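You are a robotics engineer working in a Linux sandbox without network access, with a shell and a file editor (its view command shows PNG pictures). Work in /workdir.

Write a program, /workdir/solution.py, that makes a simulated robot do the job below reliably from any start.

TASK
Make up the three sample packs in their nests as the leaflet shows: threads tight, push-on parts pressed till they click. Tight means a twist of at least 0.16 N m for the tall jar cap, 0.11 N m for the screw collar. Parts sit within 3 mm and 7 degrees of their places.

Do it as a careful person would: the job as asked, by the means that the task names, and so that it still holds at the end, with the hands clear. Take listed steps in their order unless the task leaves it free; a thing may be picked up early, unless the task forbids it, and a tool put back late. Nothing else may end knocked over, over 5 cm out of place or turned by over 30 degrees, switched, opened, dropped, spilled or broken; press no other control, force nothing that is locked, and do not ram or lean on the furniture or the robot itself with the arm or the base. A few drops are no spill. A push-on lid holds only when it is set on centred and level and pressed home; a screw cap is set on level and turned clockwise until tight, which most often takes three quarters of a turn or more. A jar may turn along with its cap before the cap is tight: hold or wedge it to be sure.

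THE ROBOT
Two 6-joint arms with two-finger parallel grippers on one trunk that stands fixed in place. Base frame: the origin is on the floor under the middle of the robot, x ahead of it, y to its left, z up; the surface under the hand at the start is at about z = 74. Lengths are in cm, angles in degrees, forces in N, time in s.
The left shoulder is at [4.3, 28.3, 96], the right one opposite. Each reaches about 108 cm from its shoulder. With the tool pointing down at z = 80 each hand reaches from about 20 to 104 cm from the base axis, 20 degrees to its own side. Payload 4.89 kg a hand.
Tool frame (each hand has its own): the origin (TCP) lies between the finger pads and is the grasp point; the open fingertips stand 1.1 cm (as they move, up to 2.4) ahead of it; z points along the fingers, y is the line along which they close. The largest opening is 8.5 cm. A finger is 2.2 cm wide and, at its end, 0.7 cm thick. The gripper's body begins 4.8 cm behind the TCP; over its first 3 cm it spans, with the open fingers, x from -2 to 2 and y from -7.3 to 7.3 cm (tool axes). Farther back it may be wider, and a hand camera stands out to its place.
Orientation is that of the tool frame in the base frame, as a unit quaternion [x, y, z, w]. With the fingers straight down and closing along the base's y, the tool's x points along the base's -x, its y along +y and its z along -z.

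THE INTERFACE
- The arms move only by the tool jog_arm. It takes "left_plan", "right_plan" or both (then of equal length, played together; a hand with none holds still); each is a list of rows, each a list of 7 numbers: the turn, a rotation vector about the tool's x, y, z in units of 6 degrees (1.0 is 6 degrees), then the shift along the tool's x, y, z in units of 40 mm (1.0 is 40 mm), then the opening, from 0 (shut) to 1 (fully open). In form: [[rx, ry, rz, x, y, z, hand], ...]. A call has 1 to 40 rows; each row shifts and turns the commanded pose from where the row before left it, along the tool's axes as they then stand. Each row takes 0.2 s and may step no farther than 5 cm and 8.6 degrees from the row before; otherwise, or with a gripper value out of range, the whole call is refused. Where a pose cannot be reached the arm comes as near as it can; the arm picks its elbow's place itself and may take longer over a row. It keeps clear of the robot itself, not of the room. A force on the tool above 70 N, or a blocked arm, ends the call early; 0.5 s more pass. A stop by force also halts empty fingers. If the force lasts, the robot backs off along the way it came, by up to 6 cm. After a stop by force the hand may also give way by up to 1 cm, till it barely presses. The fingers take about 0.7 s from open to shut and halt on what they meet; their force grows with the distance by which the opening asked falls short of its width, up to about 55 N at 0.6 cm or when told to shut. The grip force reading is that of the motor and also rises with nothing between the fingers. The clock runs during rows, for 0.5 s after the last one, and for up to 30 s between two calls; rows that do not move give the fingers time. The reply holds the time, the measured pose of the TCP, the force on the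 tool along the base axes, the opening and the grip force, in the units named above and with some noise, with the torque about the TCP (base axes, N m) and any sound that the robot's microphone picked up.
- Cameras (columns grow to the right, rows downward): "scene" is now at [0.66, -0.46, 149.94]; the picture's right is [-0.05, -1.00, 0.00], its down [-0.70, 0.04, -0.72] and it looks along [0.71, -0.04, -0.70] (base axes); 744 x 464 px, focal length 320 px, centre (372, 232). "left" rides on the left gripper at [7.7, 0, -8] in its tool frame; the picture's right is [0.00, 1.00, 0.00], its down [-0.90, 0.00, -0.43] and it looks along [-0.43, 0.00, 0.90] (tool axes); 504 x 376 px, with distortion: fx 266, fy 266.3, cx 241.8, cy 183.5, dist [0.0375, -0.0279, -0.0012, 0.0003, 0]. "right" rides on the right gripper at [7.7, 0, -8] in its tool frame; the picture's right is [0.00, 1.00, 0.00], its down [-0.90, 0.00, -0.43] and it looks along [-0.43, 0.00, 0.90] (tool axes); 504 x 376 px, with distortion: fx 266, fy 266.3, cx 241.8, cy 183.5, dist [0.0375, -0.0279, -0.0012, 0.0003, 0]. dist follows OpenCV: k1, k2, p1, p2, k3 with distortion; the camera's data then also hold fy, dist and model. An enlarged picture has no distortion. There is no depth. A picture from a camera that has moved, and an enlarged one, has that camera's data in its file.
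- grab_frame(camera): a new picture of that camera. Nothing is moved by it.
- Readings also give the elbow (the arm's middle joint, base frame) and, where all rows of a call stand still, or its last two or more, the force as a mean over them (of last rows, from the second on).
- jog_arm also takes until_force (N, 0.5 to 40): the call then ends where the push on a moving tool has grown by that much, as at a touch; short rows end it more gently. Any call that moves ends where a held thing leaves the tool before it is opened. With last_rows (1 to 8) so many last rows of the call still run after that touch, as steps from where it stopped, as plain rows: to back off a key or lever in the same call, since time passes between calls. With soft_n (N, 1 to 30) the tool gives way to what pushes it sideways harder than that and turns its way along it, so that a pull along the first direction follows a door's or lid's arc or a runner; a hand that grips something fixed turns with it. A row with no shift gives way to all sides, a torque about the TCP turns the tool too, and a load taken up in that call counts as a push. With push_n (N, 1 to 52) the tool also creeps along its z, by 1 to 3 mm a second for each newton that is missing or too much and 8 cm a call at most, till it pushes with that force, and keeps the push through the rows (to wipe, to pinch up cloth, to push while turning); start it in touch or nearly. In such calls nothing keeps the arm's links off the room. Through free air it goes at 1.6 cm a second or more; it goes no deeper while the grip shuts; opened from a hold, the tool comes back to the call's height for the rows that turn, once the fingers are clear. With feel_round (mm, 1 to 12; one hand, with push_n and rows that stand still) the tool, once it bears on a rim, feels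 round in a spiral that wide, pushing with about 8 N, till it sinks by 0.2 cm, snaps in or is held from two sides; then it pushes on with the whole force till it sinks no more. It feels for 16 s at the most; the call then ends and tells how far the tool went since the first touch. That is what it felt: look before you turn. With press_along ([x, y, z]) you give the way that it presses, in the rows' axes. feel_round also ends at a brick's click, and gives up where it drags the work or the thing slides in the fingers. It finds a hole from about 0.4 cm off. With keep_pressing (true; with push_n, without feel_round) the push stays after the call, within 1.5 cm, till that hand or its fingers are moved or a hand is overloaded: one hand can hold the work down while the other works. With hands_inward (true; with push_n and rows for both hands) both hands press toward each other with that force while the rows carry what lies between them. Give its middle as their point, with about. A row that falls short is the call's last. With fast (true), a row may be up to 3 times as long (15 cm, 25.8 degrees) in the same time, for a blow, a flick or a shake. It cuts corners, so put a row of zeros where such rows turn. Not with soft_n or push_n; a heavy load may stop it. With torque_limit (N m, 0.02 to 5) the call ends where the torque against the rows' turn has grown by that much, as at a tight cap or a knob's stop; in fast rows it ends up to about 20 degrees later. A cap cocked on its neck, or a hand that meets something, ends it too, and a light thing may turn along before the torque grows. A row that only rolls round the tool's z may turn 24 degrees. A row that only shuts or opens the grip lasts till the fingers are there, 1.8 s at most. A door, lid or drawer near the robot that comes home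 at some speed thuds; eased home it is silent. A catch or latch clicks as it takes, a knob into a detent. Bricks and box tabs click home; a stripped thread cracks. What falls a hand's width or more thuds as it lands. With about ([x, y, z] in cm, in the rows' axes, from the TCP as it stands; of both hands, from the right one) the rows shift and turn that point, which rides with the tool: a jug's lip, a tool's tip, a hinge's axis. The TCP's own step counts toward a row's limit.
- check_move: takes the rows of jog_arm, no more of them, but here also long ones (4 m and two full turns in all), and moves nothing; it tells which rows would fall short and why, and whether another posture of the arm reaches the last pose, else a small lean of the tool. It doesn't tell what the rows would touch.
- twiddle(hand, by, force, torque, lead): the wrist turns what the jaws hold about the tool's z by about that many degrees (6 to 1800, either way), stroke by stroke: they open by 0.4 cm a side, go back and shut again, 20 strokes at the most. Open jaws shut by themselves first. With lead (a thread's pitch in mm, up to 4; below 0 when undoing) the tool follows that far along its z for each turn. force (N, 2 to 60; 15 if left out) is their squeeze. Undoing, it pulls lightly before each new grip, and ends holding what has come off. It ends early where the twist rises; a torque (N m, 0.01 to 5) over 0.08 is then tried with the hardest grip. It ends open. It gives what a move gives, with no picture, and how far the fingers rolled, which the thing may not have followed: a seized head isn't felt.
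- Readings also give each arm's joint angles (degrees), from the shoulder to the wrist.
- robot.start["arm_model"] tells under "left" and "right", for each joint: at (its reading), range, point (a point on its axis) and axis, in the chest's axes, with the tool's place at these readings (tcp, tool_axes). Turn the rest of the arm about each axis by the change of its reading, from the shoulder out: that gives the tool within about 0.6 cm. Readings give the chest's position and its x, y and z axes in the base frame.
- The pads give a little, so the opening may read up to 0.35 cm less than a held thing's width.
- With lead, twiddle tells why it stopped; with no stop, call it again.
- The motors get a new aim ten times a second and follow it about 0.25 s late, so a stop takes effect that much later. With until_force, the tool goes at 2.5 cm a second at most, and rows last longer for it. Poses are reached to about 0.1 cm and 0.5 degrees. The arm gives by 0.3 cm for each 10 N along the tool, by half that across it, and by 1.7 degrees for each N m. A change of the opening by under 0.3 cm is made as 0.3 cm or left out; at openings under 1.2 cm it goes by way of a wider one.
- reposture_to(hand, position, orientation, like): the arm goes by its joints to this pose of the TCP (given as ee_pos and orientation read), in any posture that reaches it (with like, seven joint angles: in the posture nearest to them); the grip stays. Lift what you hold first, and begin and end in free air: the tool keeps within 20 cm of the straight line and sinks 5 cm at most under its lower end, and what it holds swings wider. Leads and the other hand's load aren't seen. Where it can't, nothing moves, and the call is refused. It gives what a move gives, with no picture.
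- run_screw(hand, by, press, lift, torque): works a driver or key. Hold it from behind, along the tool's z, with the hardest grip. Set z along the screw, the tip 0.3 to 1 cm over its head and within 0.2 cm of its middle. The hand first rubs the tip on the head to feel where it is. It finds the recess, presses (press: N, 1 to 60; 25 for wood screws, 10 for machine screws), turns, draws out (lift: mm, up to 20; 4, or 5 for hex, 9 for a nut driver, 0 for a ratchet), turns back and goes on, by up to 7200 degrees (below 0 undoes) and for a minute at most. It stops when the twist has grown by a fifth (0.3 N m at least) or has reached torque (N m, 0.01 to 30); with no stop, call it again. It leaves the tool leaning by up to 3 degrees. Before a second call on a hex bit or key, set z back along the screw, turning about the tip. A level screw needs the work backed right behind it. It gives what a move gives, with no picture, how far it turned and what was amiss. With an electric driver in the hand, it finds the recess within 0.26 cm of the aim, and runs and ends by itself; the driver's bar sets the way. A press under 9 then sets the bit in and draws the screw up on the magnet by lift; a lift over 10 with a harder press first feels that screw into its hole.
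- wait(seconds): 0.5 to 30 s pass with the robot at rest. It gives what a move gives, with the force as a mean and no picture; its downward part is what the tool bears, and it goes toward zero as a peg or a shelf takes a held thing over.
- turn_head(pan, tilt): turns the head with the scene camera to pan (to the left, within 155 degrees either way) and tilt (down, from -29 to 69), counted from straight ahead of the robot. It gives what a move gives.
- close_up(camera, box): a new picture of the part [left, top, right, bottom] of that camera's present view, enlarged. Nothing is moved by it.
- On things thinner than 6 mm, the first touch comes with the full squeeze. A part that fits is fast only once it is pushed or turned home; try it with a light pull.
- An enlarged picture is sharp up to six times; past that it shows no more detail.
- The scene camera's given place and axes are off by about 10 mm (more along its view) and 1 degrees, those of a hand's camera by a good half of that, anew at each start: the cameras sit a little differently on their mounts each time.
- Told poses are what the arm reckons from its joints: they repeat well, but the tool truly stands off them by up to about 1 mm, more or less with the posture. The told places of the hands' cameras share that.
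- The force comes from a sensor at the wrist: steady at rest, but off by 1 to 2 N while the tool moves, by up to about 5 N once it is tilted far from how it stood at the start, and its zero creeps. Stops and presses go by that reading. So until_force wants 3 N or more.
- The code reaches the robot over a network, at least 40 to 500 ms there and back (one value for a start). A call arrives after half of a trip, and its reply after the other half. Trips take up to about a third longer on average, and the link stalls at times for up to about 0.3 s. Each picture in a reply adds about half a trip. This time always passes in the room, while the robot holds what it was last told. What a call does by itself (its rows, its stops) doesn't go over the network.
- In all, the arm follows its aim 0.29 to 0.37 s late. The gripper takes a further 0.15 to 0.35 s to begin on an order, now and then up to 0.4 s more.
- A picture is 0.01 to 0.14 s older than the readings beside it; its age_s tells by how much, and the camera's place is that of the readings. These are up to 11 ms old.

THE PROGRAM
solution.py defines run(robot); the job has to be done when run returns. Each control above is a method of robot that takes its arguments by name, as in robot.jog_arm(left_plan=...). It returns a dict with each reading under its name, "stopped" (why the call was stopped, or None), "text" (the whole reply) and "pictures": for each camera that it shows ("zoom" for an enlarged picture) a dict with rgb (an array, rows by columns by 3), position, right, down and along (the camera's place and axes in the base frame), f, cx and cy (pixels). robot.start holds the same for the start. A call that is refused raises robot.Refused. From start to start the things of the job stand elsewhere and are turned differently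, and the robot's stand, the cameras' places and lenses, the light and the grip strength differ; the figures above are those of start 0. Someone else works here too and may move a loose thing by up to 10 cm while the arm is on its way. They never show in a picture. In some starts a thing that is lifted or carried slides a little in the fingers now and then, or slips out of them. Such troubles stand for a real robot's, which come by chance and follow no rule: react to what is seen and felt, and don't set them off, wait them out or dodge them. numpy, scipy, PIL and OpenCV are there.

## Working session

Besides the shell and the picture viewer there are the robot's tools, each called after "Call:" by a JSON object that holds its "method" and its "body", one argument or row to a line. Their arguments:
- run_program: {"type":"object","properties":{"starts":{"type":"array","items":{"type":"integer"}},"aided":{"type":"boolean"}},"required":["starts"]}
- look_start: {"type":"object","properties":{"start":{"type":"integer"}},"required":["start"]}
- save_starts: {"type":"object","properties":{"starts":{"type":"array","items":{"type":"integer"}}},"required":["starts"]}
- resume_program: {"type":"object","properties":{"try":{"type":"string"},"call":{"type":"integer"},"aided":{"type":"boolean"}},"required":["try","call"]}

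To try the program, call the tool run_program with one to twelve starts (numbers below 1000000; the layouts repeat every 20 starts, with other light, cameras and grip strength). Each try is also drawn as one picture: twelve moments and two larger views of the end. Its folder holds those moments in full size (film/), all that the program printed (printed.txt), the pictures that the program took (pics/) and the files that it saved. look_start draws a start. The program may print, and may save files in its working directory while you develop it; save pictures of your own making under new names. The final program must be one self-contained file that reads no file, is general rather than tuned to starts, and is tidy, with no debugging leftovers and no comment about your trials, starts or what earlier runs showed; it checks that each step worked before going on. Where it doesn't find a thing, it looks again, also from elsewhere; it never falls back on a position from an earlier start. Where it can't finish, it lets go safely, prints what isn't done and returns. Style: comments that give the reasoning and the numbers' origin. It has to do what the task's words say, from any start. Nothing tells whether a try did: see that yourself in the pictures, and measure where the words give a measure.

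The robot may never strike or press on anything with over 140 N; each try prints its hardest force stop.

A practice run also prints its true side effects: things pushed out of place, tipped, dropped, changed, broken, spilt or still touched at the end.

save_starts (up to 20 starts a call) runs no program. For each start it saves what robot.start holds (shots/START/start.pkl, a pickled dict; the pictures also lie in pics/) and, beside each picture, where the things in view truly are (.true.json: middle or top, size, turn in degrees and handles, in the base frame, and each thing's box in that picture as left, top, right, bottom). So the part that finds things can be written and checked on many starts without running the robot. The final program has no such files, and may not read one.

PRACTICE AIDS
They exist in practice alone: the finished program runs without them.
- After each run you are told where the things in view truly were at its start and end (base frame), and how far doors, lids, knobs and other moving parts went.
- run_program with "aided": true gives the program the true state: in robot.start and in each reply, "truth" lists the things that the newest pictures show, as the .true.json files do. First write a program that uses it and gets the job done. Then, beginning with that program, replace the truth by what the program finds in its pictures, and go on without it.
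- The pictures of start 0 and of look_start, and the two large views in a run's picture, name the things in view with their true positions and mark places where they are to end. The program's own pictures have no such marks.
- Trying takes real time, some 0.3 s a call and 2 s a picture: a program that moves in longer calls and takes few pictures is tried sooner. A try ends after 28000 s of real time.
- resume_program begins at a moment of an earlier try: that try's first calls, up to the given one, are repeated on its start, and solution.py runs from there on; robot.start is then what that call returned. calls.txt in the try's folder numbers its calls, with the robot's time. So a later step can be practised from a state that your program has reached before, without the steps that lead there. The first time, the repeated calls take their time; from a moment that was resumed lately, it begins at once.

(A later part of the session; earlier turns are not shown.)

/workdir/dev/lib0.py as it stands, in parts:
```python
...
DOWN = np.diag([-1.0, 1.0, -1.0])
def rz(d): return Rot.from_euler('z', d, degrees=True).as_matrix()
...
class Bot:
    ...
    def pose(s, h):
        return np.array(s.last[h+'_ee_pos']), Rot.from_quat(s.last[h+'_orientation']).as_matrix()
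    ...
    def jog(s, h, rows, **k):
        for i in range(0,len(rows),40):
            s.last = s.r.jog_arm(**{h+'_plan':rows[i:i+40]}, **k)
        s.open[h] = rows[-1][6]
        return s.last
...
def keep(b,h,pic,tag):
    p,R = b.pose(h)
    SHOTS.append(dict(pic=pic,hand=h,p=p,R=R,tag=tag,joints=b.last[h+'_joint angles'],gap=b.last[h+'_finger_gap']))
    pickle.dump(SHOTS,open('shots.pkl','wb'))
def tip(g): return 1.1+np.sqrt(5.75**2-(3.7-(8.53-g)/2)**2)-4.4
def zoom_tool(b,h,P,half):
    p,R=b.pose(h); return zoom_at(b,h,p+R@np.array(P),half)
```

View /tmp/a.png

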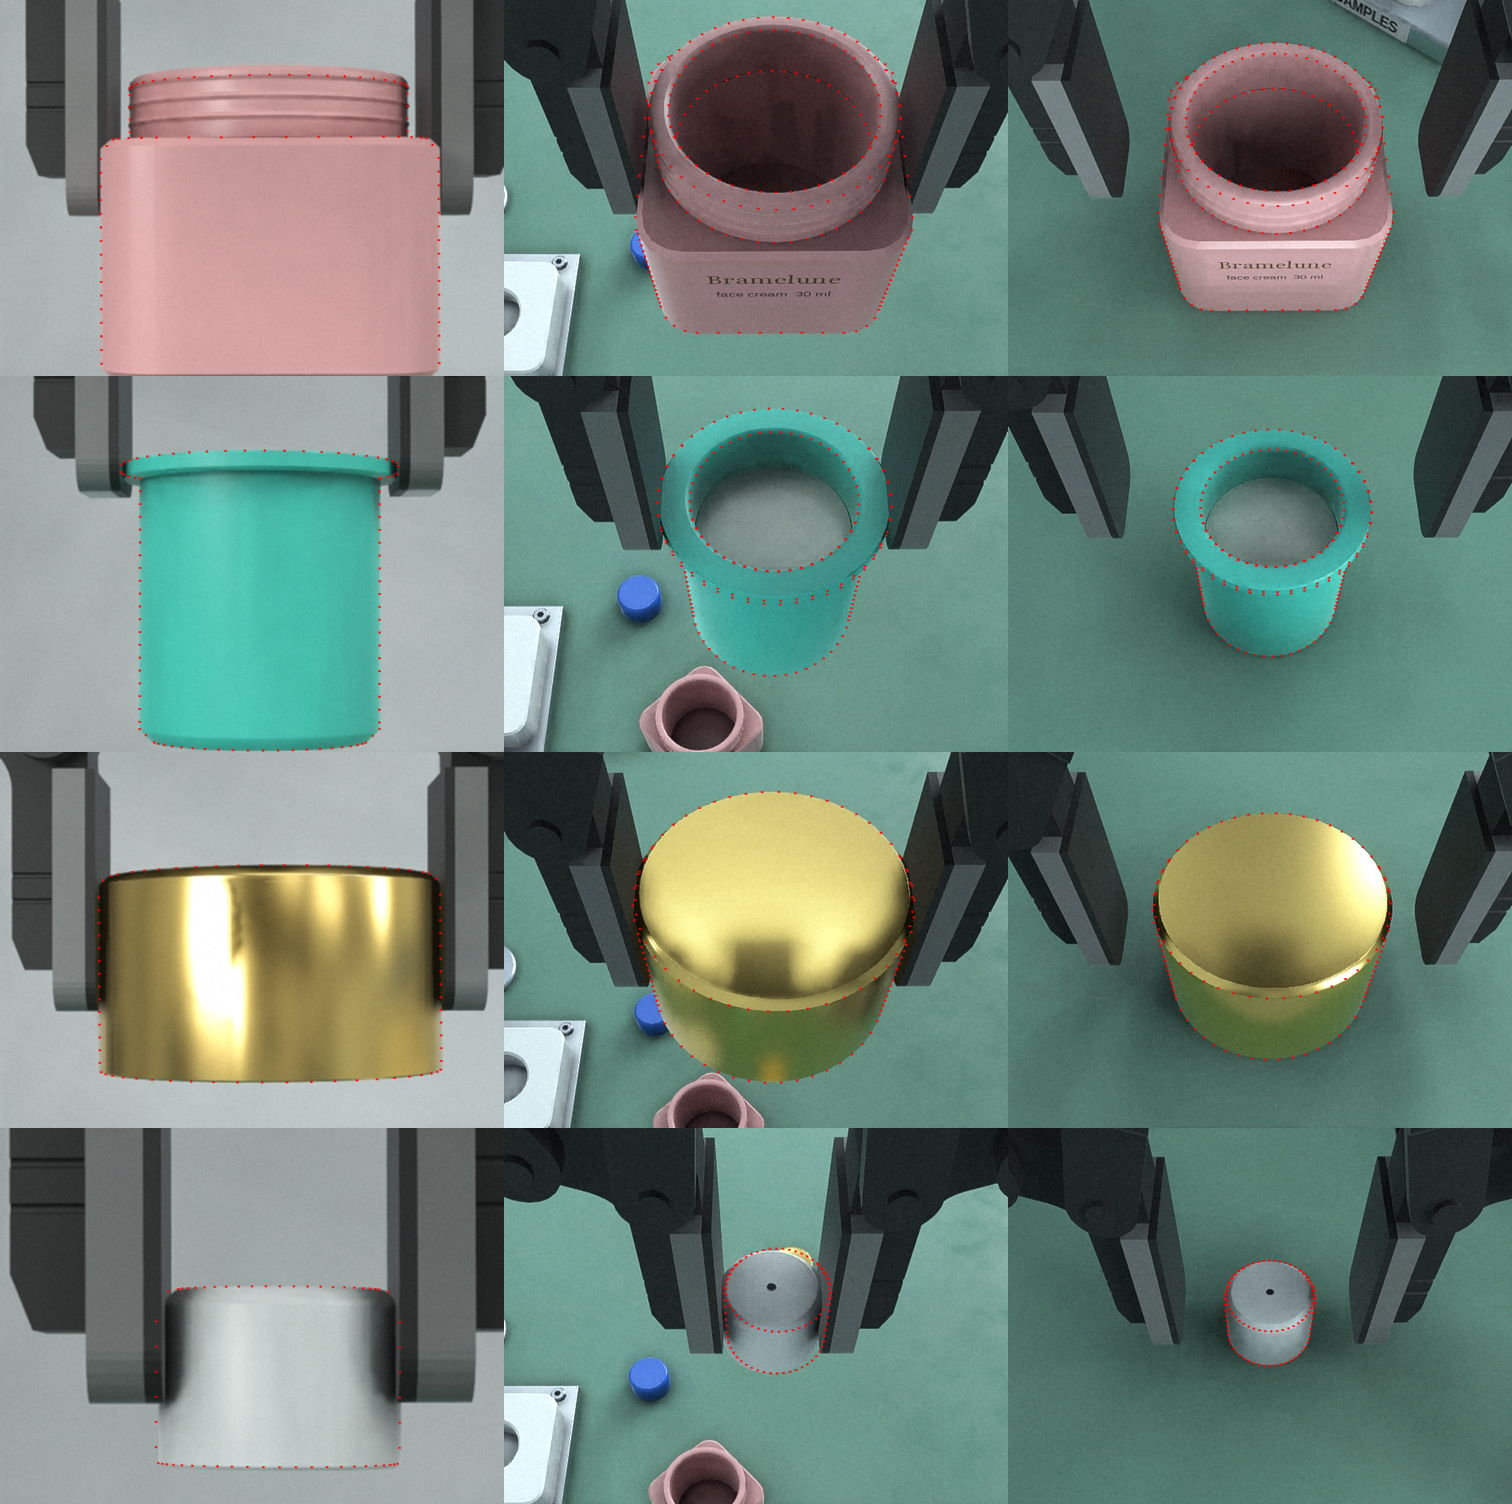

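```bash
cd /workdir; cat > dev/exp1.py <<'EOF'
import re
NEST=np.array([78.51,0.99]); PITCH=8.6
def note(r):
    t=[l for l in r['text'].split('\n') if not re.match(r'(time|left_|right_|chest|head pan|left joints|right joints)',l)]
    return ' | '.join(t)[:330]
def show(b,h,tag,z0=0):
    r=b.last; p,R=b.pose(h)
    print(f"  {tag}: xy {np.round(p[:2]-b.ref,2)} foot {p[2]-z0:.2f} F {r[h+'_force']} M {r[h+'_wrist_torque']} gap {r[h+'_finger_gap']} t {r['time']}", note(r))
def mv(b,h,p,R,grip=None,step=4.8,astep=8.5,still=0,**k):
    rows=b.rows(h,np.array(p,float),R,grip,step,astep); rows+=[[0]*6+[rows[-1][6]]]*still
    r=b.jog(h,rows,**k)
    if r['stopped'] and 'until_force' not in k: print('  !!',r['stopped'][:100])
    return r
def precise(b,h,p,R,**k):
    mv(b,h,p,R,still=2,**k); o=[]
    for i in range(3):
        q,Q=b.pose(h); e=q-p; a=np.degrees(Rot.from_matrix(Q@R.T).as_rotvec()); o.append((e.round(2).tolist(),a.round(1).tolist()))
        if abs(e[:2]).max()<0.025 and abs(a).max()<.25: break
        mv(b,h,p,R,still=1)
    print('  precise',o)
G={'square jar':('left',5.2,2.6,0),'refill pod':('left',4.4,4.05,0),'sealing disc':('left',1.4,1.15,0),'tall jar cap':('left',5.5,1.0,0),'airless actuator':('left',2.2,0.6,2),'blue overcap':('left',3.5,1.2,2),
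 'square bottle':('right',3.8,4.5,1),'dip tube pump':('right',1.3,6.95,1),'airless barrel':('right',3.4,5.5,2),'follower piston':('right',2.6,0.8,2),'screw collar':('right',3.1,0.6,1),'spout head':('right',1.9,0.6,1),'airless pump':('right',3.4,1.3,2)}
def truth(b,n):
    r=b.r.grab_frame(camera='scene')
    for t in r['truth']:
        if t['name']==n: return t
def report(b):
    r=b.r.grab_frame(camera='scene')
    print('  truth',[(t['name'][-6:],np.round(np.array(t['centre'][:2])-NEST,1).tolist(),t['foot_top_z'][0],t['yaw'],t['tilt']) for t in r['truth'] if abs(t['centre'][0]-NEST[0])<4 and abs(t['centre'][1]-NEST[1])<13])
def fetch(b,T,n,gy,py,zsafe,above):
    h,w,th,k=G[n]; o='right' if h=='left' else 'left'; s=1 if h=='left' else -1
    print(n)
    if abs(b.pose(o)[0][1])<25: mv(b,o,[62,-s*32,96],DOWN)
    t=T[n]; c=np.array(t['centre']); foot=t['foot_top_z'][0]
    if n=='spout head': c[:2]-=0.85*np.array([np.cos(np.radians(t['yaw']-90)),np.sin(np.radians(t['yaw']-90))])
    R=rz(gy)@DOWN; d=th+tip(w); op=min(1,(w+1.6)/8.5)
    mv(b,h,[c[0],c[1],max(90,b.pose(h)[0][2])],R,grip=op)
    mv(b,h,[c[0],c[1],foot+d+1.5],R,still=1)
    mv(b,h,[c[0],c[1],foot+d],R,still=1)
    g=b.pose(h)[0]; d=g[2]-foot; dx=(b.pose(h)[1].T@(c-g))[0]
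    b.jog(h,[[0,0,0,0,0,0,0]])
    mv(b,h,[c[0],c[1],zsafe+d],R)
    R=rz(py)@DOWN; b.ref=NEST+[0,PITCH*(1-k)]; xy=b.ref-dx*R[:2,0]
    mv(b,h,[*xy,zsafe+d],R)
    precise(b,h,np.array([*xy,above+d]),R); show(b,h,'above',d)
    keep(b,h,zoom_tool(b,h,[0,0,d-.5],4),n+' above')
    return h,xy,R,d,op
def lower(b,h,xy,R,d,z,f=5,step=.2):
    mv(b,h,[*xy,z+d],R,step=step,until_force=f); show(b,h,f'lower {f}',d)
def press(b,h,d,f,n=6):
    b.jog(h,[[0]*6+[b.open[h]]]*n,push_n=f); show(b,h,f'press {f}',d)
def leave(b,h,op,z=92):
    b.jog(h,[[0]*6+[op]]); show(b,h,'open'); p,R=b.pose(h); mv(b,h,[p[0],p[1],z],R)
EOF
cat dev/lib0.py dev/exp1.py > solution.py; cat >> solution.py <<'EOF'
def run(robot):
    b = Bot(robot)
    T = {t['name']:t for t in robot.start['truth']}
    for n,gy,py in (('square jar',43,0),('square bottle',22,-90),('airless barrel',-122,-7)):
        h,xy,R,d,op=fetch(b,T,n,gy,py,78.5 if n=='square jar' else 84.5,77.6)
        lower(b,h,xy,R,d,74)
        leave(b,h,op)
    report(b)
    h,xy,R,d,op=fetch(b,T,'refill pod',0,0,81,80.4)
    lower(b,h,xy,R,d,74); leave(b,h,op); report(b)
    h,xy,R,d,op=fetch(b,T,'dip tube pump',0,0,84,83.5)
    lower(b,h,xy,R,d,75); leave(b,h,op); 
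    h,xy,R,d,op=fetch(b,T,'follower piston',0,0,84,83.3)
    lower(b,h,xy,R,d,81); leave(b,h,op); report(b)
    robot.close_up(camera='scene',box=[325,190,400,245])
EOF
```

```text
(no output)
```

Call:
{"method": "run_program", "body": {
  "starts": [0],
  "aided": true
}}

```text
start 0: the program ran to its end; ended at 139 s after 87 calls; force stops 0; side effects: none; picture: runs/007_start0/film.png
truly, at the start (base frame, cm): square jar middle [65.2, -4.5, 76.3], turned -47.0 degrees; refill pod middle [73.9, 32.5, 76.2], turned -28.0 degrees; sealing disc middle [97.5, 39.3, 75.0], turned -149.0 degrees; square bottle middle [94.3, -22.4, 78.0], turned 22.0 degrees; dip tube pump middle [82.9, -17.7, 79.2], turned -65.0 degrees; airless barrel middle [79.3, -39.3, 77.9], turned 155.0 degrees; follower piston middle [69.5, -13.6, 74.8], turned 4.0 degrees; tall jar cap middle [60.9, 15.8, 75.5], turned 42.0 degrees; screw collar middle [59.8, -22.8, 74.9], turned 29.0 degrees; spout head middle [86.1, -32.6, 75.0], turned 25.0 degrees; airless pump middle [72.5, -45.2, 75.8], turned 143.0 degrees; airless actuator middle [90.5, 40.4, 74.8], turned 143.0 degrees; blue overcap middle [85.5, 32.0, 75.5], turned 84.0 degrees; dip tube stand middle [82.9, -17.7, 77.6], turned -65.0 degrees
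truly, at the end (base frame, cm): square jar middle [78.5, 9.6, 77.7], turned -90.0 degrees; refill pod middle [78.6, 9.5, 78.2], turned -29.0 degrees; sealing disc middle [97.5, 39.3, 75.0], turned -149.0 degrees; square bottle middle [78.5, 1.0, 79.4], turned -90.0 degrees; dip tube pump middle [78.5, 1.0, 81.4], turned -65.0 degrees; airless barrel middle [78.5, -7.7, 79.3], turned -86.0 degrees; follower piston middle [78.5, -7.6, 76.6], turned 14.0 degrees; tall jar cap middle [60.9, 15.8, 75.5], turned 42.0 degrees; screw collar middle [59.8, -22.8, 74.9], turned 29.0 degrees; spout head middle [86.1, -32.6, 75.0], turned 25.0 degrees; blue overcap middle [85.5, 32.0, 75.5], turned 84.0 degrees; dip tube stand middle [82.9, -17.7, 77.6], turned -65.0 degrees; leaflet middle [105.7, 9.3, 87.3], turned -85.0 degrees

refill pod
  precise [([0.07, 0.1, -0.01], [-0.1, 0.0, 0.2]), ([-0.01, -0.02, 0.01], [-0.1, 0.0, 0.2])]
  above: xy [ 0.03 -0.02] foot 80.41 F [0.0, 0.0, -0.1] M [0.0, 0.01, 0.03] gap 4.35 t 82.3 
zoom left [78.54002292  9.55854006 80.91001146] [151, 133, 332, 269] 2.78 times; it has an f, cx and cy of its own 738.8
  lower 5: xy [ 0.06 -0.02] foot 76.07 F [0.2, 0.0, 0.7] M [0.02, 0.0, 0.03] gap 4.35 t 88.3 stopped in row 26 (left hand): the force on the tool changed by as much as was asked; the commanded pose now lies on the row's line, as far along as the tool got
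  open: xy [ 0.06 -0.02] foot 82.30 F [-0.3, 0.0, 0.2] M [-0.01, -0.03, 0.03] gap 6.03 t 89.8 
  truth [('re jar', [-0.0, 8.6], 75.4, -90.0, 0), ('ll pod', [0.1, 8.5], 76.0, -29.0, 0), ('bottle', [-0.0, -0.1], 75.4, -90.0, 0), ('barrel', [-0.0, -8.6], 75.4, -87.0, 0)]
dip tube pump
  precise [([0.06, 0.03, 0.01], [0.0, 0.0, 0.0]), ([-0.03, -0.03, -0.01], [0.0, 0.0, 0.0]), ([-0.03, -0.02, -0.02], [0.0, 0.0, 0.0])]
  above: xy [0.01 0.07] foot 83.47 F [-0.1, 0.4, 0.5] M [-0.07, -0.03, 0.0] gap 1.27 t 108.9 
zoom right [78.52  1.06 83.97] [165, 121, 318, 236] 3.28 times; it has an f, cx and cy of its own 873.7
  lower 5: xy [0.03 0.02] foot 76.88 F [-0.6, 0.0, 1.3] M [-0.01, -0.12, 0.0] gap 1.27 t 118.0 stopped in row 3 (right hand): the force on the tool changed by as much as was asked; the commanded pose now lies on the row's line, as far along as the tool got
  open: xy [0.03 0.02] foot 86.28 F [-0.5, -0.2, 0.3] M [0.02, -0.09, 0.0] gap 2.95 t 119.3 
follower piston
  precise [([0.12, -0.03, 0.04], [0.0, 0.0, 0.0]), ([-0.03, -0.02, -0.08], [0.0, 0.0, 0.0]), ([0.02, -0.05, 0.03], [0.0, 0.0, 0.0])]
  above: xy [-0.04  0.07] foot 83.33 F [0.0, -0.5, 0.1] M [0.05, -0.02, -0.01] gap 2.65 t 134.2 
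zoom right [78.47 -7.54 83.83] [131, 149, 351, 314] 2.30 times; it has an f, cx and cy of its own 610.5
  lower 5: xy [-0.03 -0.04] foot 82.40 F [-1.3, -0.3, 0.9] M [0.02, -0.18, 0.01] gap 2.65 t 136.6 stopped in row 8 (right hand): the force on the tool changed by as much as was asked; the commanded pose now lies on the row's line, as far along as the tool got
  open: xy [-0.02 -0.04] foot 85.59 F [-1.2, -0.4, 0.5] M [0.04, -0.19, 0.01] gap 4.24 t 137.9 
  truth [('re jar', [-0.0, 8.6], 75.4, -90.0, 0), ('ll pod', [0.1, 8.5], 76.0, -29.0, 0), ('bottle', [-0.0, 0.0], 75.4, -90.0, 0), ('e pump', [-0.0, 0.0], 76.9, -65.0, 0), ('barrel', [-0.0, -8.7], 75.4, -86.0, 0), ('piston', [-0.0, -8.6], 75.8, 14.0, 0)]
```

```bash
cd /workdir; head -24 runs/007_start0/printed.txt | grep -v zoom | cut -c1-200; cat dev/lib0.py dev/exp1.py > solution.py; cat >> solution.py <<'EOF'
def screw(b,h,d,tq,push=6):
    for i in range(5):
        r=b.jog(h,[[0,0,2.5,0,0,0,0]]*4,push_n=push,torque_limit=tq); show(b,h,'turn',d)
        print('     joint',r[h+'_joint angles'][-1])
        if r['stopped']: break
def run(robot):
    b = Bot(robot); b.last=robot.wait(seconds=0.5)
    T = {t['name']:t for t in robot.grab_frame(camera='scene')['truth']}
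    T.setdefault('airless pump',dict(centre=[72.5,-45.2,75.8],foot_top_z=[74,0]))
    T.setdefault('airless actuator',dict(centre=[90.5,40.4,75.8],foot_top_z=[74,0]))
    h='left'; mv(b,'right',[62,-32,96],DOWN)
    xy=NEST+[0,PITCH]; b.ref=xy; d=4.4+tip(3.0); R=rz(90)@DOWN
    mv(b,h,[*xy,90],R,grip=3.0/8.5); precise(b,h,np.array([*xy,76.5+d]),R)
    lower(b,h,xy,R,d,75); press(b,h,d,20); press(b,h,d,40); mv(b,h,[*xy,90],R); report(b)
    h,xy,R,d,op=fetch(b,T,'sealing disc',0,0,82,80.9)
    lower(b,h,xy,R,d,78); press(b,h,d,15); press(b,h,d,30); leave(b,h,op); report(b)
    h,xy,R,d,op=fetch(b,T,'screw collar',0,90,87,86.4)
    lower(b,h,xy,R,d,81); screw(b,h,d,0.15); leave(b,h,op); report(b)
    h,xy,R,d,op=fetch(b,T,'airless pump',0,0,84.5,83.7)
    lower(b,h,xy,R,d,81); press(b,h,d,15); press(b,h,d,30); press(b,h,d,45);leave(b,h,op); report(b)
    robot.close_up(camera='scene',box=[325,190,400,245])
EOF
```

```text
square jar
  precise [([0.01, 0.03, 0.02], [0.2, 0.1, -0.5]), ([-0.0, 0.04, 0.02], [-0.5, -0.3, 0.1]), ([-0.03, -0.06, -0.06], [0.2, 0.1, 0.1])]
  above: xy [0.01 0.06] foot 77.64 F [0.0, -0.1, -0.7] M [0.0, 0.0, 0.01] gap 5.19 t 16.5 
  lower 5: xy [0.05 0.03] foot 75.38 F [0.1, -0.1, -0.2] M [0.02, -0.01, 0.02] gap 5.19 t 20.2 stopped in row 15 (left hand): the force on the tool changed by as much as was asked; the commanded pose 
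  open: xy [0.05 0.03] foot 80.08 F [-0.1, -0.1, -0.1] M [0.02, -0.01, 0.02] gap 6.85 t 21.5 
square bottle
  precise [([0.0, -0.0, 0.0], [0.1, 0.1, -0.2])]
  above: xy [ 0.   -0.02] foot 77.60 F [-0.4, 0.1, 0.6] M [-0.02, -0.07, -0.01] gap 3.79 t 38.2 
  lower 5: xy [ 0.02 -0.03] foot 75.68 F [-0.3, 0.4, 1.1] M [-0.09, -0.11, 0.0] gap 3.79 t 41.6 stopped in row 13 (right hand): the force on the tool changed by as much as was asked; the commanded pos
  open: xy [ 0.01 -0.03] foot 82.38 F [-0.3, 0.3, 0.4] M [-0.04, -0.05, 0.0] gap 5.4 t 42.9 
airless barrel
  precise [([0.02, -0.02, 0.06], [-0.2, -0.3, 0.2]), ([0.01, -0.04, -0.06], [-0.2, 0.4, -0.5]), ([0.05, -0.04, 0.06], [0.2, -0.2, 0.1])]
  above: xy [-0.09 -0.  ] foot 77.60 F [0.1, 0.3, -0.2] M [-0.05, 0.01, 0.0] gap 3.36 t 62.2 
  lower 5: xy [-0.11  0.01] foot 75.23 F [-0.5, 0.6, 0.7] M [-0.09, -0.1, -0.01] gap 3.36 t 66.1 stopped in row 16 (right hand): the force on the tool changed by as much as was asked; the commanded po
  open: xy [-0.1   0.01] foot 83.11 F [-0.2, 0.2, 0.3] M [-0.04, -0.04, 0.0] gap 5.04 t 67.4 
  truth [('re jar', [-0.0, 8.6], 75.4, -90.0, 0), ('bottle', [-0.0, -0.1], 75.4, -90.0, 0), ('barrel', [-0.0, -8.6], 75.4, -87.0, 0)]
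refill pod
  precise [([0.07, 0.1, -0.01], [-0.1, 0.0, 0.2]), ([-0.01, -0.02, 0.01], [-0.1, 0.0, 0.2])]
  above: xy [ 0.03 -0.02] foot 80.41 F [0.0, 0.0, -0.1] M [0.0, 0.01, 0.03] gap 4.35 t 82.3 
  lower 5: xy [ 0.06 -0.02] foot 76.07 F [0.2, 0.0, 0.7] M [0.02, 0.0, 0.03] gap 4.35 t 88.3 stopped in row 26 (left hand): the force on the tool changed by as much as was asked; the commanded pose no
```

Call:
{"method": "resume_program", "body": {
  "try": "007_start0",
  "call": 87,
  "aided": true
}}

```text
start 0: the program ran to its end; ended at 242 s after 66 calls; force stops 0; side effects: none; picture: runs/008_start0/film.png
truly, at the start (base frame, cm): square jar middle [65.2, -4.5, 76.3], turned -47.0 degrees; refill pod middle [73.9, 32.5, 76.2], turned -28.0 degrees; sealing disc middle [97.5, 39.3, 75.0], turned -149.0 degrees; square bottle middle [94.3, -22.4, 78.0], turned 22.0 degrees; dip tube pump middle [82.9, -17.7, 79.2], turned -65.0 degrees; airless barrel middle [79.3, -39.3, 77.9], turned 155.0 degrees; follower piston middle [69.5, -13.6, 74.8], turned 4.0 degrees; tall jar cap middle [60.9, 15.8, 75.5], turned 42.0 degrees; screw collar middle [59.8, -22.8, 74.9], turned 29.0 degrees; spout head middle [86.1, -32.6, 75.0], turned 25.0 degrees; airless pump middle [72.5, -45.2, 75.8], turned 143.0 degrees; airless actuator middle [90.5, 40.4, 74.8], turned 143.0 degrees; blue overcap middle [85.5, 32.0, 75.5], turned 84.0 degrees; dip tube stand middle [82.9, -17.7, 77.6], turned -65.0 degrees
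truly, at the end (base frame, cm): square jar middle [78.6, 9.5, 77.7], turned -90.0 degrees; refill pod middle [78.6, 9.5, 78.2], turned -29.0 degrees; sealing disc middle [78.6, 9.5, 80.7], turned -153.0 degrees; square bottle middle [78.5, 1.0, 79.4], turned -92.0 degrees; dip tube pump middle [78.5, 1.0, 81.4], turned -66.0 degrees; airless barrel middle [78.5, -7.6, 79.3], turned -86.0 degrees; follower piston middle [78.5, -7.6, 76.6], turned 13.0 degrees; tall jar cap middle [60.9, 15.8, 75.5], turned 42.0 degrees; screw collar middle [78.5, 1.0, 83.4], turned -126.0 degrees; spout head middle [86.1, -32.6, 75.0], turned 25.0 degrees; airless pump middle [78.5, -7.6, 84.1], turned 143.0 degrees; blue overcap middle [85.5, 32.0, 75.5], turned 84.0 degrees; dip tube stand middle [82.9, -17.7, 77.6], turned -65.0 degrees; leaflet middle [105.7, 9.3, 87.3], turned -85.0 degrees
lies on the row's line, as far along as the tool got
  turn: xy [-0.02 -0.06] foot 82.62 F [-2.6, 0.1, 4.0] M [-0.02, 0.03, 0.04] gap 3.08 t 204.6 
     joint -8.4
  turn: xy [-0.01 -0.04] foot 82.58 F [-3.0, 1.9, 5.9] M [-0.02, 0.06, 0.03] gap 3.08 t 206.1 
     joint 51.2
  turn: xy [0. 0.] foot 82.53 F [-1.3, 2.0, 4.9] M [0.05, 0.02, 0.03] gap 3.08 t 207.6 
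     joint 111.6
  turn: xy [ 0.08 -0.04] foot 82.51 F [-1.4, 1.6, 5.0] M [-0.04, -0.02, 0.02] gap 3.08 t 209.1 
     joint 171.5
  turn: xy [ 0.07 -0.11] foot 82.50 F [-2.0, 1.8, 6.5] M [0.2, 0.03, 0.03] gap 3.08 t 210.0 right hand out of reach, approached as far as the arm can: row 1 (row 1: joint 6 at its end (1 is at the shoulder); short by 0.0 cm and 11.0 degrees)
     joint 175.4
  open: xy [ 0.08 -0.1 ] foot 85.46 F [-0.3, -0.2, 0.0] M [0.02, -0.05, 0.01] gap 4.76 t 211.8 
  truth [('re jar', [0.1, 8.5], 75.4, -90.0, 0), ('ll pod', [0.1, 8.5], 76.0, -29.0, 0), ('g disc', [0.1, 8.5], 79.7, -153.0, 0), ('bottle', [-0.0, 0.0], 75.4, -92.0, 0), ('e pump', [-0.0, 0.0], 76.9, -66.0, 0), ('barrel', [-0.0, -8.7], 75.4, -86.0, 0), ('piston', [-0.0, -8.6], 75.8, 14.0, 0), ('collar', [-0.0, 0.0], 82.5, -126.0, 0)]
airless pump
  precise [([0.01, -0.09, 0.0], [0.1, 0.0, -0.1]), ([0.02, 0.01, -0.01], [0.1, 0.0, -0.1])]
  above: xy [-0.05  0.01] foot 83.69 F [0.0, -0.4, 0.2] M [0.05, -0.02, 0.0] gap 3.4 t 229.9 
zoom right [78.46000632 -7.59368001 84.19000632] [135, 146, 348, 305] 2.38 times; it has an f, cx and cy of its own 633.0
  lower 5: xy [-0.04  0.02] foot 82.34 F [-0.4, -0.4, 1.6] M [0.05, -0.06, 0.02] gap 3.4 t 232.7 stopped in row 11 (right hand): the force on the tool changed by as much as was asked; the commanded pose now lies on the row's line, as far along as the tool got
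  press 15: xy [-0.02  0.07] foot 82.30 F [-0.7, -1.0, 14.5] M [0.02, 0.01, 0.01] gap 3.4 t 234.6 
  press 30: xy [0.05 0.07] foot 82.17 F [-4.0, -1.8, 29.2] M [-0.14, 0.1, 0.0] gap 3.4 t 236.6 heard: snap
  press 45: xy [0.1 0.1] foot 82.06 F [-5.3, -3.1, 44.4] M [-0.16, 0.07, -0.01] gap 3.4 t 238.5 
  open: xy [0.11 0.07] foot 85.81 F [-0.3, -0.1, 0.4] M [0.01, -0.04, 0.01] gap 5.0 t 240.6 
  truth [('re jar', [0.1, 8.5], 75.4, -90.0, 0), ('ll pod', [0.1, 8.5], 76.0, -29.0, 0), ('g disc', [0.1, 8.5], 79.7, -153.0, 0), ('bottle', [-0.0, 0.0], 75.4, -92.0, 0), ('barrel', [-0.0, -8.6], 75.4, -86.0, 0), ('piston', [-0.0, -8.6], 75.8, 13.0, 0), ('collar', [-0.0, 0.0], 82.5, -126.0, 0), ('s pump', [-0.0, -8.6], 82.2, 143.0, 0)]
```

```bash
cd /workdir; grep -v zoom runs/008_start0/printed.txt | head -18 | cut -c1-150; tail -3 runs/008_start0/calls.txt; cat dev/lib0.py dev/exp1.py > solution.py; cat >> solution.py <<'EOF'
def stroke(b,h,d,w,yaw,n,tq,push=6):
    p,R=b.pose(h)
    b.jog(h,[[0]*6+[(w+1.0)/8.5]]); show(b,h,'opened',d)
    rows=[[0,0,-yaw/n/6,0,0,0,b.open[h]]]*n
    b.jog(h,rows); b.jog(h,[[0]*6+[0]]); show(b,h,'shut',d)
def turn(b,h,d,tq,by,rate=2.5,calls=5,**k):
    for i in range(calls):
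        r=b.jog(h,[[0,0,rate,0,0,0,0]]*int(by/6/rate),torque_limit=tq,**k); show(b,h,'turn',d)
        print('     joint',r[h+'_joint angles'][-1])
        if r['stopped']: break
def run(robot):
    b = Bot(robot); b.last=robot.wait(seconds=0.5)
    T = {t['name']:t for t in robot.grab_frame(camera='scene')['truth']}
    T.setdefault('airless actuator',dict(centre=[90.5,40.4,75.8],foot_top_z=[74,0]))
    h='right'; xy=NEST; b.ref=xy; d=0.6+tip(3.1); R=rz(90)@DOWN
    mv(b,h,[*xy,92],R,grip=4.5/8.5); precise(b,h,np.array([*xy,82.5+d]),R); b.jog(h,[[0]*6+[0]]); show(b,h,'shut',d)
    turn(b,h,d,0.12,45,push_n=6)
    b.last=robot.wait(seconds=0.5); show(b,h,'wait',d)
    turn(b,h,d,0.2,18,rate=.5,calls=2)
    b.last=robot.wait(seconds=0.5); show(b,h,'wait',d)
    leave(b,h,4.5/8.5); report(b); mv(b,h,[70,-20,95],DOWN)
    h,xy,R,d,op=fetch(b,T,'tall jar cap',0,120,82.5,82.2)
    lower(b,h,xy,R,d,78); turn(b,h,d,0.16,60,calls=4,push_n=6)
    if not b.last['stopped']:
        stroke(b,h,d,5.5,240,10,0.2); turn(b,h,d,0.16,45,calls=5,push_n=6)
    b.last=robot.wait(seconds=0.5); show(b,h,'wait',d)
    turn(b,h,d,0.3,18,rate=.5,calls=2)
    b.last=robot.wait(seconds=0.5); show(b,h,'wait',d)
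    leave(b,h,op); report(b); mv(b,h,[70,20,95],DOWN)
    h,xy,R,d,op=fetch(b,T,'spout head',115,0,87,86.4)
    lower(b,h,xy,R,d,83); press(b,h,d,10); press(b,h,d,20); press(b,h,d,30);leave(b,h,op); report(b)
    h,xy,R,d,op=fetch(b,T,'airless actuator',0,0,88,86.4)
    lower(b,h,xy,R,d,83); press(b,h,d,10); press(b,h,d,20); press(b,h,d,30);leave(b,h,op); report(b)
    h,xy,R,d,op=fetch(b,T,'blue overcap',0,0,88,87.2)
    lower(b,h,xy,R,d,83); press(b,h,d,10); press(b,h,d,20); press(b,h,d,30);leave(b,h,op); report(b)
    mv(b,h,[62,32,96],DOWN)
    robot.close_up(camera='scene',box=[325,190,400,245])
EOF
```

```text
  precise [([-0.01, 0.01, 0.04], [-0.3, -0.2, 0.0]), ([-0.01, -0.01, -0.05], [0.2, -0.1, 0.0])]
  lower 5: xy [ 0.07 -0.02] foot 75.95 F [0.1, -0.3, 1.0] M [0.01, -0.01, 0.04] gap 3.04 t 151.0 stopped in row 6 (left hand): the force on the tool c
  press 20: xy [ 0.1  -0.02] foot 75.93 F [-4.0, 1.6, 19.5] M [0.03, 0.22, 0.04] gap 3.08 t 152.9 
  press 40: xy [ 0.1  -0.02] foot 75.93 F [-8.6, 3.9, 40.4] M [0.07, 0.24, 0.06] gap 3.0 t 154.8 
  !! stopped in row 2 (left hand): the held thing left the tool; the commanded pose is now the measured o
  truth [('re jar', [0.1, 8.6], 75.4, -90.0, 0), ('ll pod', [0.1, 8.5], 76.0, -29.0, 0), ('bottle', [-0.0, 0.0], 75.4, -90.0, 0), ('e pump', [-0.0, 0.
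sealing disc
  precise [([-0.03, 0.04, -0.01], [-0.1, 0.1, -0.2]), ([0.06, 0.02, -0.02], [-0.1, 0.2, -0.2]), ([0.04, 0.02, -0.02], [-0.1, -0.3, 0.3])]
  above: xy [-0.01 -0.02] foot 80.92 F [0.2, -0.2, 0.4] M [0.02, 0.04, 0.01] gap 1.36 t 171.6 
  lower 5: xy [-0.02 -0.01] foot 79.95 F [0.1, -0.1, 1.2] M [0.0, 0.04, 0.04] gap 1.36 t 174.0 stopped in row 9 (left hand): the force on the tool cha
  press 15: xy [-0.01 -0.02] foot 79.95 F [-3.6, 1.5, 15.7] M [-0.01, 0.18, 0.01] gap 1.36 t 175.9 
  press 30: xy [ 0.01 -0.04] foot 79.94 F [-7.3, 3.0, 28.9] M [0.04, 0.2, 0.02] gap 1.36 t 177.8 
  open: xy [ 0.11 -0.07] foot 83.57 F [0.1, 0.1, 0.1] M [-0.02, 0.04, 0.02] gap 3.04 t 180.1 
  truth [('re jar', [0.1, 8.5], 75.4, -90.0, 0), ('ll pod', [0.1, 8.5], 76.0, -29.0, 0), ('g disc', [0.1, 8.5], 79.7, -153.0, 0), ('bottle', [-0.0, 0.
screw collar
  precise [([-0.04, -0.03, 0.02], [0.2, -0.1, 0.2]), ([0.05, 0.03, -0.05], [0.2, -0.1, 0.2]), ([-0.04, 0.03, -0.03], [-0.2, -0.1, -0.4])]
  above: xy [ 0.06 -0.13] foot 86.48 F [-0.6, 0.0, 0.5] M [-0.01, -0.09, -0.01] gap 3.08 t 198.6 
  lower 5: xy [ 0.   -0.11] foot 83.30 F [-0.2, -0.3, 0.2] M [0.04, -0.05, 0.01] gap 3.08 t 203.0 stopped in row 19 (right hand): the force on the too
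151 241.8 s jog_arm
152 241.8 s grab_frame
153 241.9 s close_up
```

Call:
{"method": "resume_program", "body": {
  "try": "008_start0",
  "call": 153,
  "aided": true
}}

```text
start 0: the program ran to its end; ended at 415 s after 109 calls; force stops 0; side effects: none; picture: runs/009_start0/film.png
truly, at the start (base frame, cm): square jar middle [65.2, -4.5, 76.3], turned -47.0 degrees; refill pod middle [73.9, 32.5, 76.2], turned -28.0 degrees; sealing disc middle [97.5, 39.3, 75.0], turned -149.0 degrees; square bottle middle [94.3, -22.4, 78.0], turned 22.0 degrees; dip tube pump middle [82.9, -17.7, 79.2], turned -65.0 degrees; airless barrel middle [79.3, -39.3, 77.9], turned 155.0 degrees; follower piston middle [69.5, -13.6, 74.8], turned 4.0 degrees; tall jar cap middle [60.9, 15.8, 75.5], turned 42.0 degrees; screw collar middle [59.8, -22.8, 74.9], turned 29.0 degrees; spout head middle [86.1, -32.6, 75.0], turned 25.0 degrees; airless pump middle [72.5, -45.2, 75.8], turned 143.0 degrees; airless actuator middle [90.5, 40.4, 74.8], turned 143.0 degrees; blue overcap middle [85.5, 32.0, 75.5], turned 84.0 degrees; dip tube stand middle [82.9, -17.7, 77.6], turned -65.0 degrees
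truly, at the end (base frame, cm): square jar middle [78.5, 9.6, 77.7], turned -92.0 degrees; refill pod middle [78.5, 9.6, 78.2], turned -31.0 degrees; sealing disc middle [78.5, 9.6, 80.7], turned -152.0 degrees; square bottle middle [78.5, 1.0, 79.4], turned -92.0 degrees; dip tube pump middle [78.5, 1.0, 81.4], turned -66.0 degrees; airless barrel middle [78.5, -7.7, 79.3], turned -86.0 degrees; tall jar cap middle [78.5, 9.6, 80.7], turned 21.0 degrees; screw collar middle [78.5, 1.0, 83.2], turned -9.0 degrees; spout head middle [77.7, 1.0, 86.0], turned -90.0 degrees; airless pump middle [78.5, -7.7, 84.1], turned 143.0 degrees; airless actuator middle [78.5, -7.7, 85.9], turned 142.0 degrees; blue overcap middle [78.5, -7.7, 85.8], turned 84.0 degrees; dip tube stand middle [82.9, -17.7, 77.6], turned -65.0 degrees
e, as far along as the tool got
  press 10: xy [ 0.08 -0.05] foot 85.22 F [-0.7, 1.3, 9.2] M [-0.05, 0.01, 0.03] gap 2.2 t 376.6 
  press 20: xy [ 0.08 -0.06] foot 85.11 F [-1.2, 1.8, 20.8] M [0.04, 0.03, 0.03] gap 2.2 t 378.5 heard: snap
  press 30: xy [ 0.12 -0.07] foot 85.03 F [-1.8, 2.1, 29.9] M [-0.01, 0.04, 0.04] gap 2.2 t 380.5 
  open: xy [ 0.15 -0.05] foot 88.10 F [-0.1, 0.8, 0.3] M [-0.12, 0.0, 0.01] gap 3.84 t 382.7 
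  truth [('re jar', [-0.0, 8.6], 75.4, -92.0, 0), ('ll pod', [-0.0, 8.6], 76.0, -31.0, 0), ('g disc', [-0.0, 8.6], 79.7, -152.0, 0), ('bottle', [-0.0, 0.0], 75.4, -92.0, 0), ('e pump', [-0.0, 0.0], 76.9, -66.0, 0), ('barrel', [-0.0, -8.7], 75.4, -86.0, 0), ('piston', [-0.0, -8.7], 75.8, 13.0, 0), ('ar cap', [-0.0, 8.6], 79.1, 21.0, 0), ('collar', [-0.0, 0.0], 82.3, -9.0, 0), ('t head', [-0.8, 0.0], 85.0, -90.0, 0), ('s pump', [-0.0, -8.7], 82.2, 143.0, 0), ('tuator', [-0.0, -8.7], 85.1, 142.0, 0)]
blue overcap
  precise [([0.06, 0.03, -0.03], [0.2, 0.0, 0.1]), ([0.07, 0.04, -0.01], [-0.3, 0.0, -0.3]), ([-0.06, 0.01, -0.01], [0.1, 0.0, 0.2])]
  above: xy [ 0.01 -0.08] foot 87.18 F [0.0, 0.6, 0.2] M [-0.08, 0.03, 0.02] gap 3.44 t 399.1 
zoom left [78.52001854 -7.68382006 87.68000618] [134, 147, 348, 307] 2.36 times; it has an f, cx and cy of its own 629.0
  lower 5: xy [ 0.1  -0.07] foot 84.33 F [0.2, 0.5, 1.8] M [-0.08, 0.03, 0.01] gap 3.44 t 403.3 stopped in row 18 (left hand): the force on the tool changed by as much as was asked; the commanded pose now lies on the row's line, as far along as the tool got
  press 10: xy [ 0.1 -0.1] foot 84.30 F [0.1, 0.7, 9.5] M [-0.04, 0.08, 0.02] gap 3.44 t 405.2 
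  press 20: xy [ 0.1  -0.06] foot 84.28 F [0.1, 0.7, 19.2] M [-0.07, 0.09, 0.01] gap 3.44 t 407.1 
  press 30: xy [ 0.15 -0.07] foot 84.18 F [-0.6, 2.6, 29.5] M [-0.01, 0.15, 0.03] gap 3.44 t 409.1 heard: snap
  open: xy [ 0.16 -0.06] foot 87.80 F [-0.1, 0.9, 0.4] M [-0.13, 0.0, 0.01] gap 5.12 t 411.2 
  truth [('re jar', [-0.0, 8.6], 75.4, -92.0, 0), ('ll pod', [-0.0, 8.6], 76.0, -31.0, 0), ('g disc', [-0.0, 8.6], 79.7, -152.0, 0), ('bottle', [-0.0, 0.0], 75.4, -92.0, 0), ('e pump', [-0.0, 0.0], 76.9, -66.0, 0), ('barrel', [-0.0, -8.7], 75.4, -86.0, 0), ('piston', [-0.0, -8.7], 75.8, 13.0, 0), ('ar cap', [-0.0, 8.6], 79.1, 21.0, 0), ('collar', [-0.0, 0.0], 82.3, -9.0, 0), ('t head', [-0.8, 0.0], 85.0, -90.0, 0), ('s pump', [-0.0, -8.7], 82.2, 143.0, 0), ('tuator', [-0.0, -8.7], 85.1, 142.0, 0), ('vercap', [-0.0, -8.7], 84.2, 84.0, 0)]
```

```bash
cd /workdir; grep -v -e zoom -e precise runs/009_start0/printed.txt | sed -e 's/the force on the tool changed by.*got/FORCE/' | grep -v truth | cut -c1-260
```

```text
  shut: xy [-0.07  0.02] foot 82.49 F [-0.5, -0.1, 0.2] M [-0.02, -0.1, -0.01] gap 3.04 t 253.5 
  turn: xy [-0.03  0.02] foot 82.45 F [-0.4, -0.9, 7.3] M [0.03, 0.07, 0.03] gap 3.04 t 254.8 
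     joint -23.6
  turn: xy [-0.01 -0.03] foot 82.42 F [-1.2, -0.6, 5.9] M [-0.02, 0.01, 0.02] gap 3.04 t 256.1 
     joint 21.3
  turn: xy [-0.02 -0.03] foot 82.39 F [-2.0, -0.8, 6.0] M [-0.04, -0.01, 0.02] gap 3.04 t 257.5 
     joint 66.5
  turn: xy [-0.03  0.02] foot 82.35 F [-1.4, -0.8, 5.8] M [-0.02, 0.0, 0.03] gap 3.04 t 258.8 
     joint 111.3
  turn: xy [-0.02  0.02] foot 82.32 F [-1.4, -0.8, 5.7] M [-0.04, 0.02, 0.03] gap 3.04 t 260.1 
     joint 156.5
  wait: xy [-0.02  0.02] foot 82.32 F [-1.7, -0.9, 5.8] M [-0.02, -0.01, 0.04] gap 3.04 t 261.2 
  turn: xy [-0.02  0.02] foot 82.31 F [-1.1, -0.6, 3.5] M [-0.01, 0.03, 0.01] gap 3.04 t 263.1 
     joint 174.6
  turn: xy [-0.03 -0.12] foot 82.35 F [-0.2, 1.8, 5.1] M [0.09, -0.03, 0.03] gap 3.04 t 264.2 right hand out of reach, approached as far as the arm can: row 2 (row 2: joint 6 at its end (1 is at the shoulder); short by 0.1 cm and 3.0 degrees)
     joint 175.2
  wait: xy [-0.03 -0.12] foot 82.35 F [-0.4, 2.1, 5.1] M [0.08, -0.06, 0.04] gap 3.04 t 265.3 
  open: xy [-0.04 -0.13] foot 85.31 F [-0.5, -0.1, 0.0] M [0.01, -0.07, 0.01] gap 4.56 t 267.0 
tall jar cap
  above: xy [0.04 0.03] foot 82.23 F [0.3, 0.1, 0.2] M [-0.01, 0.05, 0.0] gap 5.47 t 291.4 
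  lower 5: xy [0.   0.04] foot 79.60 F [0.5, 0.0, 1.6] M [-0.04, 0.06, 0.03] gap 5.47 t 295.5 stopped in row 17 (left hand): FORCE
  turn: xy [ 0.   -0.01] foot 79.54 F [-0.8, -0.3, 4.2] M [0.06, -0.01, 0.06] gap 5.47 t 297.0 
     joint 74.4
  turn: xy [0.03 0.01] foot 79.49 F [-1.3, 1.0, 4.8] M [-0.08, -0.07, 0.06] gap 5.47 t 298.8 
     joint 14.5
  turn: xy [0.02 0.04] foot 79.43 F [-1.3, 0.4, 3.8] M [-0.05, -0.05, 0.06] gap 5.47 t 300.4 
     joint -45.7
  turn: xy [0.04 0.03] foot 79.38 F [-1.2, 0.6, 6.0] M [-0.07, 0.09, 0.05] gap 5.47 t 301.9 
     joint -105.7
  opened: xy [0.04 0.03] foot 79.39 F [-0.3, 0.2, 0.3] M [-0.02, -0.02, 0.01] gap 6.57 t 303.6 
  shut: xy [0.02 0.04] foot 79.12 F [0.2, 0.6, 0.5] M [-0.1, 0.04, 0.02] gap 5.47 t 308.5 
  turn: xy [0.04 0.05] foot 79.08 F [-1.6, 1.1, 6.4] M [-0.06, 0.02, 0.06] gap 5.47 t 309.8 
     joint 89.3
  turn: xy [0.02 0.04] foot 79.02 F [-0.4, 0.8, 4.5] M [-0.06, 0.08, 0.06] gap 5.47 t 311.1 
     joint 44.5
  turn: xy [0.02 0.03] foot 78.98 F [-1.2, 0.7, 6.1] M [-0.01, 0.05, 0.05] gap 5.47 t 312.4 
     joint -0.4
  turn: xy [0.04 0.01] foot 78.97 F [-0.8, 0.9, 4.0] M [-0.08, 0.03, 0.04] gap 5.47 t 313.8 
     joint -45.6
  turn: xy [0.03 0.01] foot 78.93 F [-0.8, 0.9, 4.4] M [-0.04, 0.03, 0.05] gap 5.47 t 315.1 
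     joint -90.6
  wait: xy [0.03 0.01] foot 78.93 F [-0.7, 0.7, 4.5] M [-0.03, 0.06, 0.06] gap 5.47 t 316.1 
  turn: xy [0.03 0.02] foot 78.92 F [-1.3, 0.9, 4.5] M [-0.07, -0.02, 0.06] gap 5.47 t 318.1 
     joint -108.6
  turn: xy [0.01 0.03] foot 78.90 F [-1.2, 0.8, 4.3] M [-0.07, 0.02, 0.05] gap 5.47 t 320.0 
     joint -126.7
  wait: xy [0.01 0.03] foot 78.90 F [-1.0, 1.0, 4.4] M [-0.09, 0.03, 0.06] gap 5.47 t 321.1 
  open: xy [0.02 0.01] foot 81.77 F [-0.3, 0.7, 0.7] M [-0.1, -0.04, 0.02] gap 7.15 t 322.6 
spout head
  above: xy [0.06 0.02] foot 86.44 F [-0.3, 0.1, 0.2] M [-0.01, -0.05, 0.02] gap 1.88 t 343.7 
  lower 5: xy [ 0.02 -0.01] foot 85.72 F [-0.5, 0.0, 0.1] M [-0.02, -0.1, 0.01] gap 1.88 t 345.8 stopped in row 7 (right hand): FORCE
  press 10: xy [0.03 0.02] foot 85.66 F [-2.2, -0.7, 10.1] M [-0.07, -0.05, 0.01] gap 1.88 t 347.7 
  press 20: xy [0.03 0.03] foot 85.50 F [-3.9, -1.4, 18.1] M [-0.13, 0.0, 0.02] gap 1.88 t 349.6 
  press 30: xy [0.03 0.01] foot 85.01 F [-5.0, -2.7, 28.4] M [-0.14, -0.02, 0.02] gap 1.88 t 351.6 heard: snap
  open: xy [0.08 0.01] foot 88.08 F [-0.6, 0.7, 0.7] M [-0.1, -0.09, 0.0] gap 3.49 t 353.7 
airless actuator
  above: xy [ 0.05 -0.05] foot 86.36 F [-0.2, 0.6, 0.6] M [-0.07, -0.02, 0.03] gap 2.2 t 373.0 
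  lower 5: xy [ 0.04 -0.08] foot 85.76 F [-0.6, 0.5, 0.5] M [-0.05, -0.08, 0.02] gap 2.2 t 374.7 stopped in row 5 (left hand): FORCE
  press 10: xy [ 0.08 -0.05] foot 85.22 F [-0.7, 1.3, 9.2] M [-0.05, 0.01, 0.03] gap 2.2 t 376.6 
  press 20: xy [ 0.08 -0.06] foot 85.11 F [-1.2, 1.8, 20.8] M [0.04, 0.03, 0.03] gap 2.2 t 378.5 heard: snap
  press 30: xy [ 0.12 -0.07] foot 85.03 F [-1.8, 2.1, 29.9] M [-0.01, 0.04, 0.04] gap 2.2 t 380.5 
  open: xy [ 0.15 -0.05] foot 88.10 F [-0.1, 0.8, 0.3] M [-0.12, 0.0, 0.01] gap 3.84 t 382.7 
blue overcap
  above: xy [ 0.01 -0.08] foot 87.18 F [0.0, 0.6, 0.2] M [-0.08, 0.03, 0.02] gap 3.44 t 399.1 
  lower 5: xy [ 0.1  -0.07] foot 84.33 F [0.2, 0.5, 1.8] M [-0.08, 0.03, 0.01] gap 3.44 t 403.3 stopped in row 18 (left hand): FORCE
  press 10: xy [ 0.1 -0.1] foot 84.30 F [0.1, 0.7, 9.5] M [-0.04, 0.08, 0.02] gap 3.44 t 405.2 
  press 20: xy [ 0.1  -0.06] foot 84.28 F [0.1, 0.7, 19.2] M [-0.07, 0.09, 0.01] gap 3.44 t 407.1 
  press 30: xy [ 0.15 -0.07] foot 84.18 F [-0.6, 2.6, 29.5] M [-0.01, 0.15, 0.03] gap 3.44 t 409.1 heard: snap
  open: xy [ 0.16 -0.06] foot 87.80 F [-0.1, 0.9, 0.4] M [-0.13, 0.0, 0.01] gap 5.12 t 411.2 
```

```bash
cd /workdir; awk '$2>320 && $2<330' runs/009_start0/calls.txt; cat dev/lib0.py dev/exp1.py > solution.py; cat >> solution.py <<'EOF'
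def run(robot):
    b = Bot(robot); b.last=robot.wait(seconds=0.5)
    for h,xy,w,th,foot,tq in (('left',NEST+[0,PITCH],5.5,1.0,79.1,0.16),('right',NEST,3.1,0.6,82.3,0.11)):
        o='right' if h=='left' else 'left'; s=1 if h=='left' else -1
        b.open[o]=b.last[o+'_finger_gap']/8.5
        mv(b,o,[62,-s*32,96],DOWN,grip=.6)
        b.ref=xy; d=th+tip(w); R=rz(120 if h=='left' else 100)@DOWN
        mv(b,h,[*xy,94],rz(60)@DOWN,grip=(w+1.4)/8.5);mv(b,h,[*xy,92],R); precise(b,h,np.array([*xy,foot+d]),R); b.jog(h,[[0]*6+[0]]); show(b,h,'shut',d)
        r=b.jog(h,[[0,0,1.5,0,0,0,0]]*24,torque_limit=tq,push_n=4); show(b,h,'turn',d); print(r[h+'_joint angles'][-1])
        b.last=robot.wait(seconds=0.5); show(b,h,'wait',d)
        for i in range(14):
            r=b.jog(h,[[0,0,.33 if i<8 else 1,0,0,0,0]]+[[0]*7]*2); print(r[h+'_joint angles'][-1],r[h+'_wrist_torque'][2],r[h+'_force'],round(r[h+'_ee_pos'][2]-d,2),note(r))
        leave(b,h,(w+1.4)/8.5); report(b); mv(b,h,[70,s*20,95],DOWN)
EOF
```

```text
203 321.1 s wait
204 322.6 s jog_arm
205 323.9 s jog_arm
206 324.0 s grab_frame
207 328.1 s jog_arm
208 329.7 s jog_arm
```

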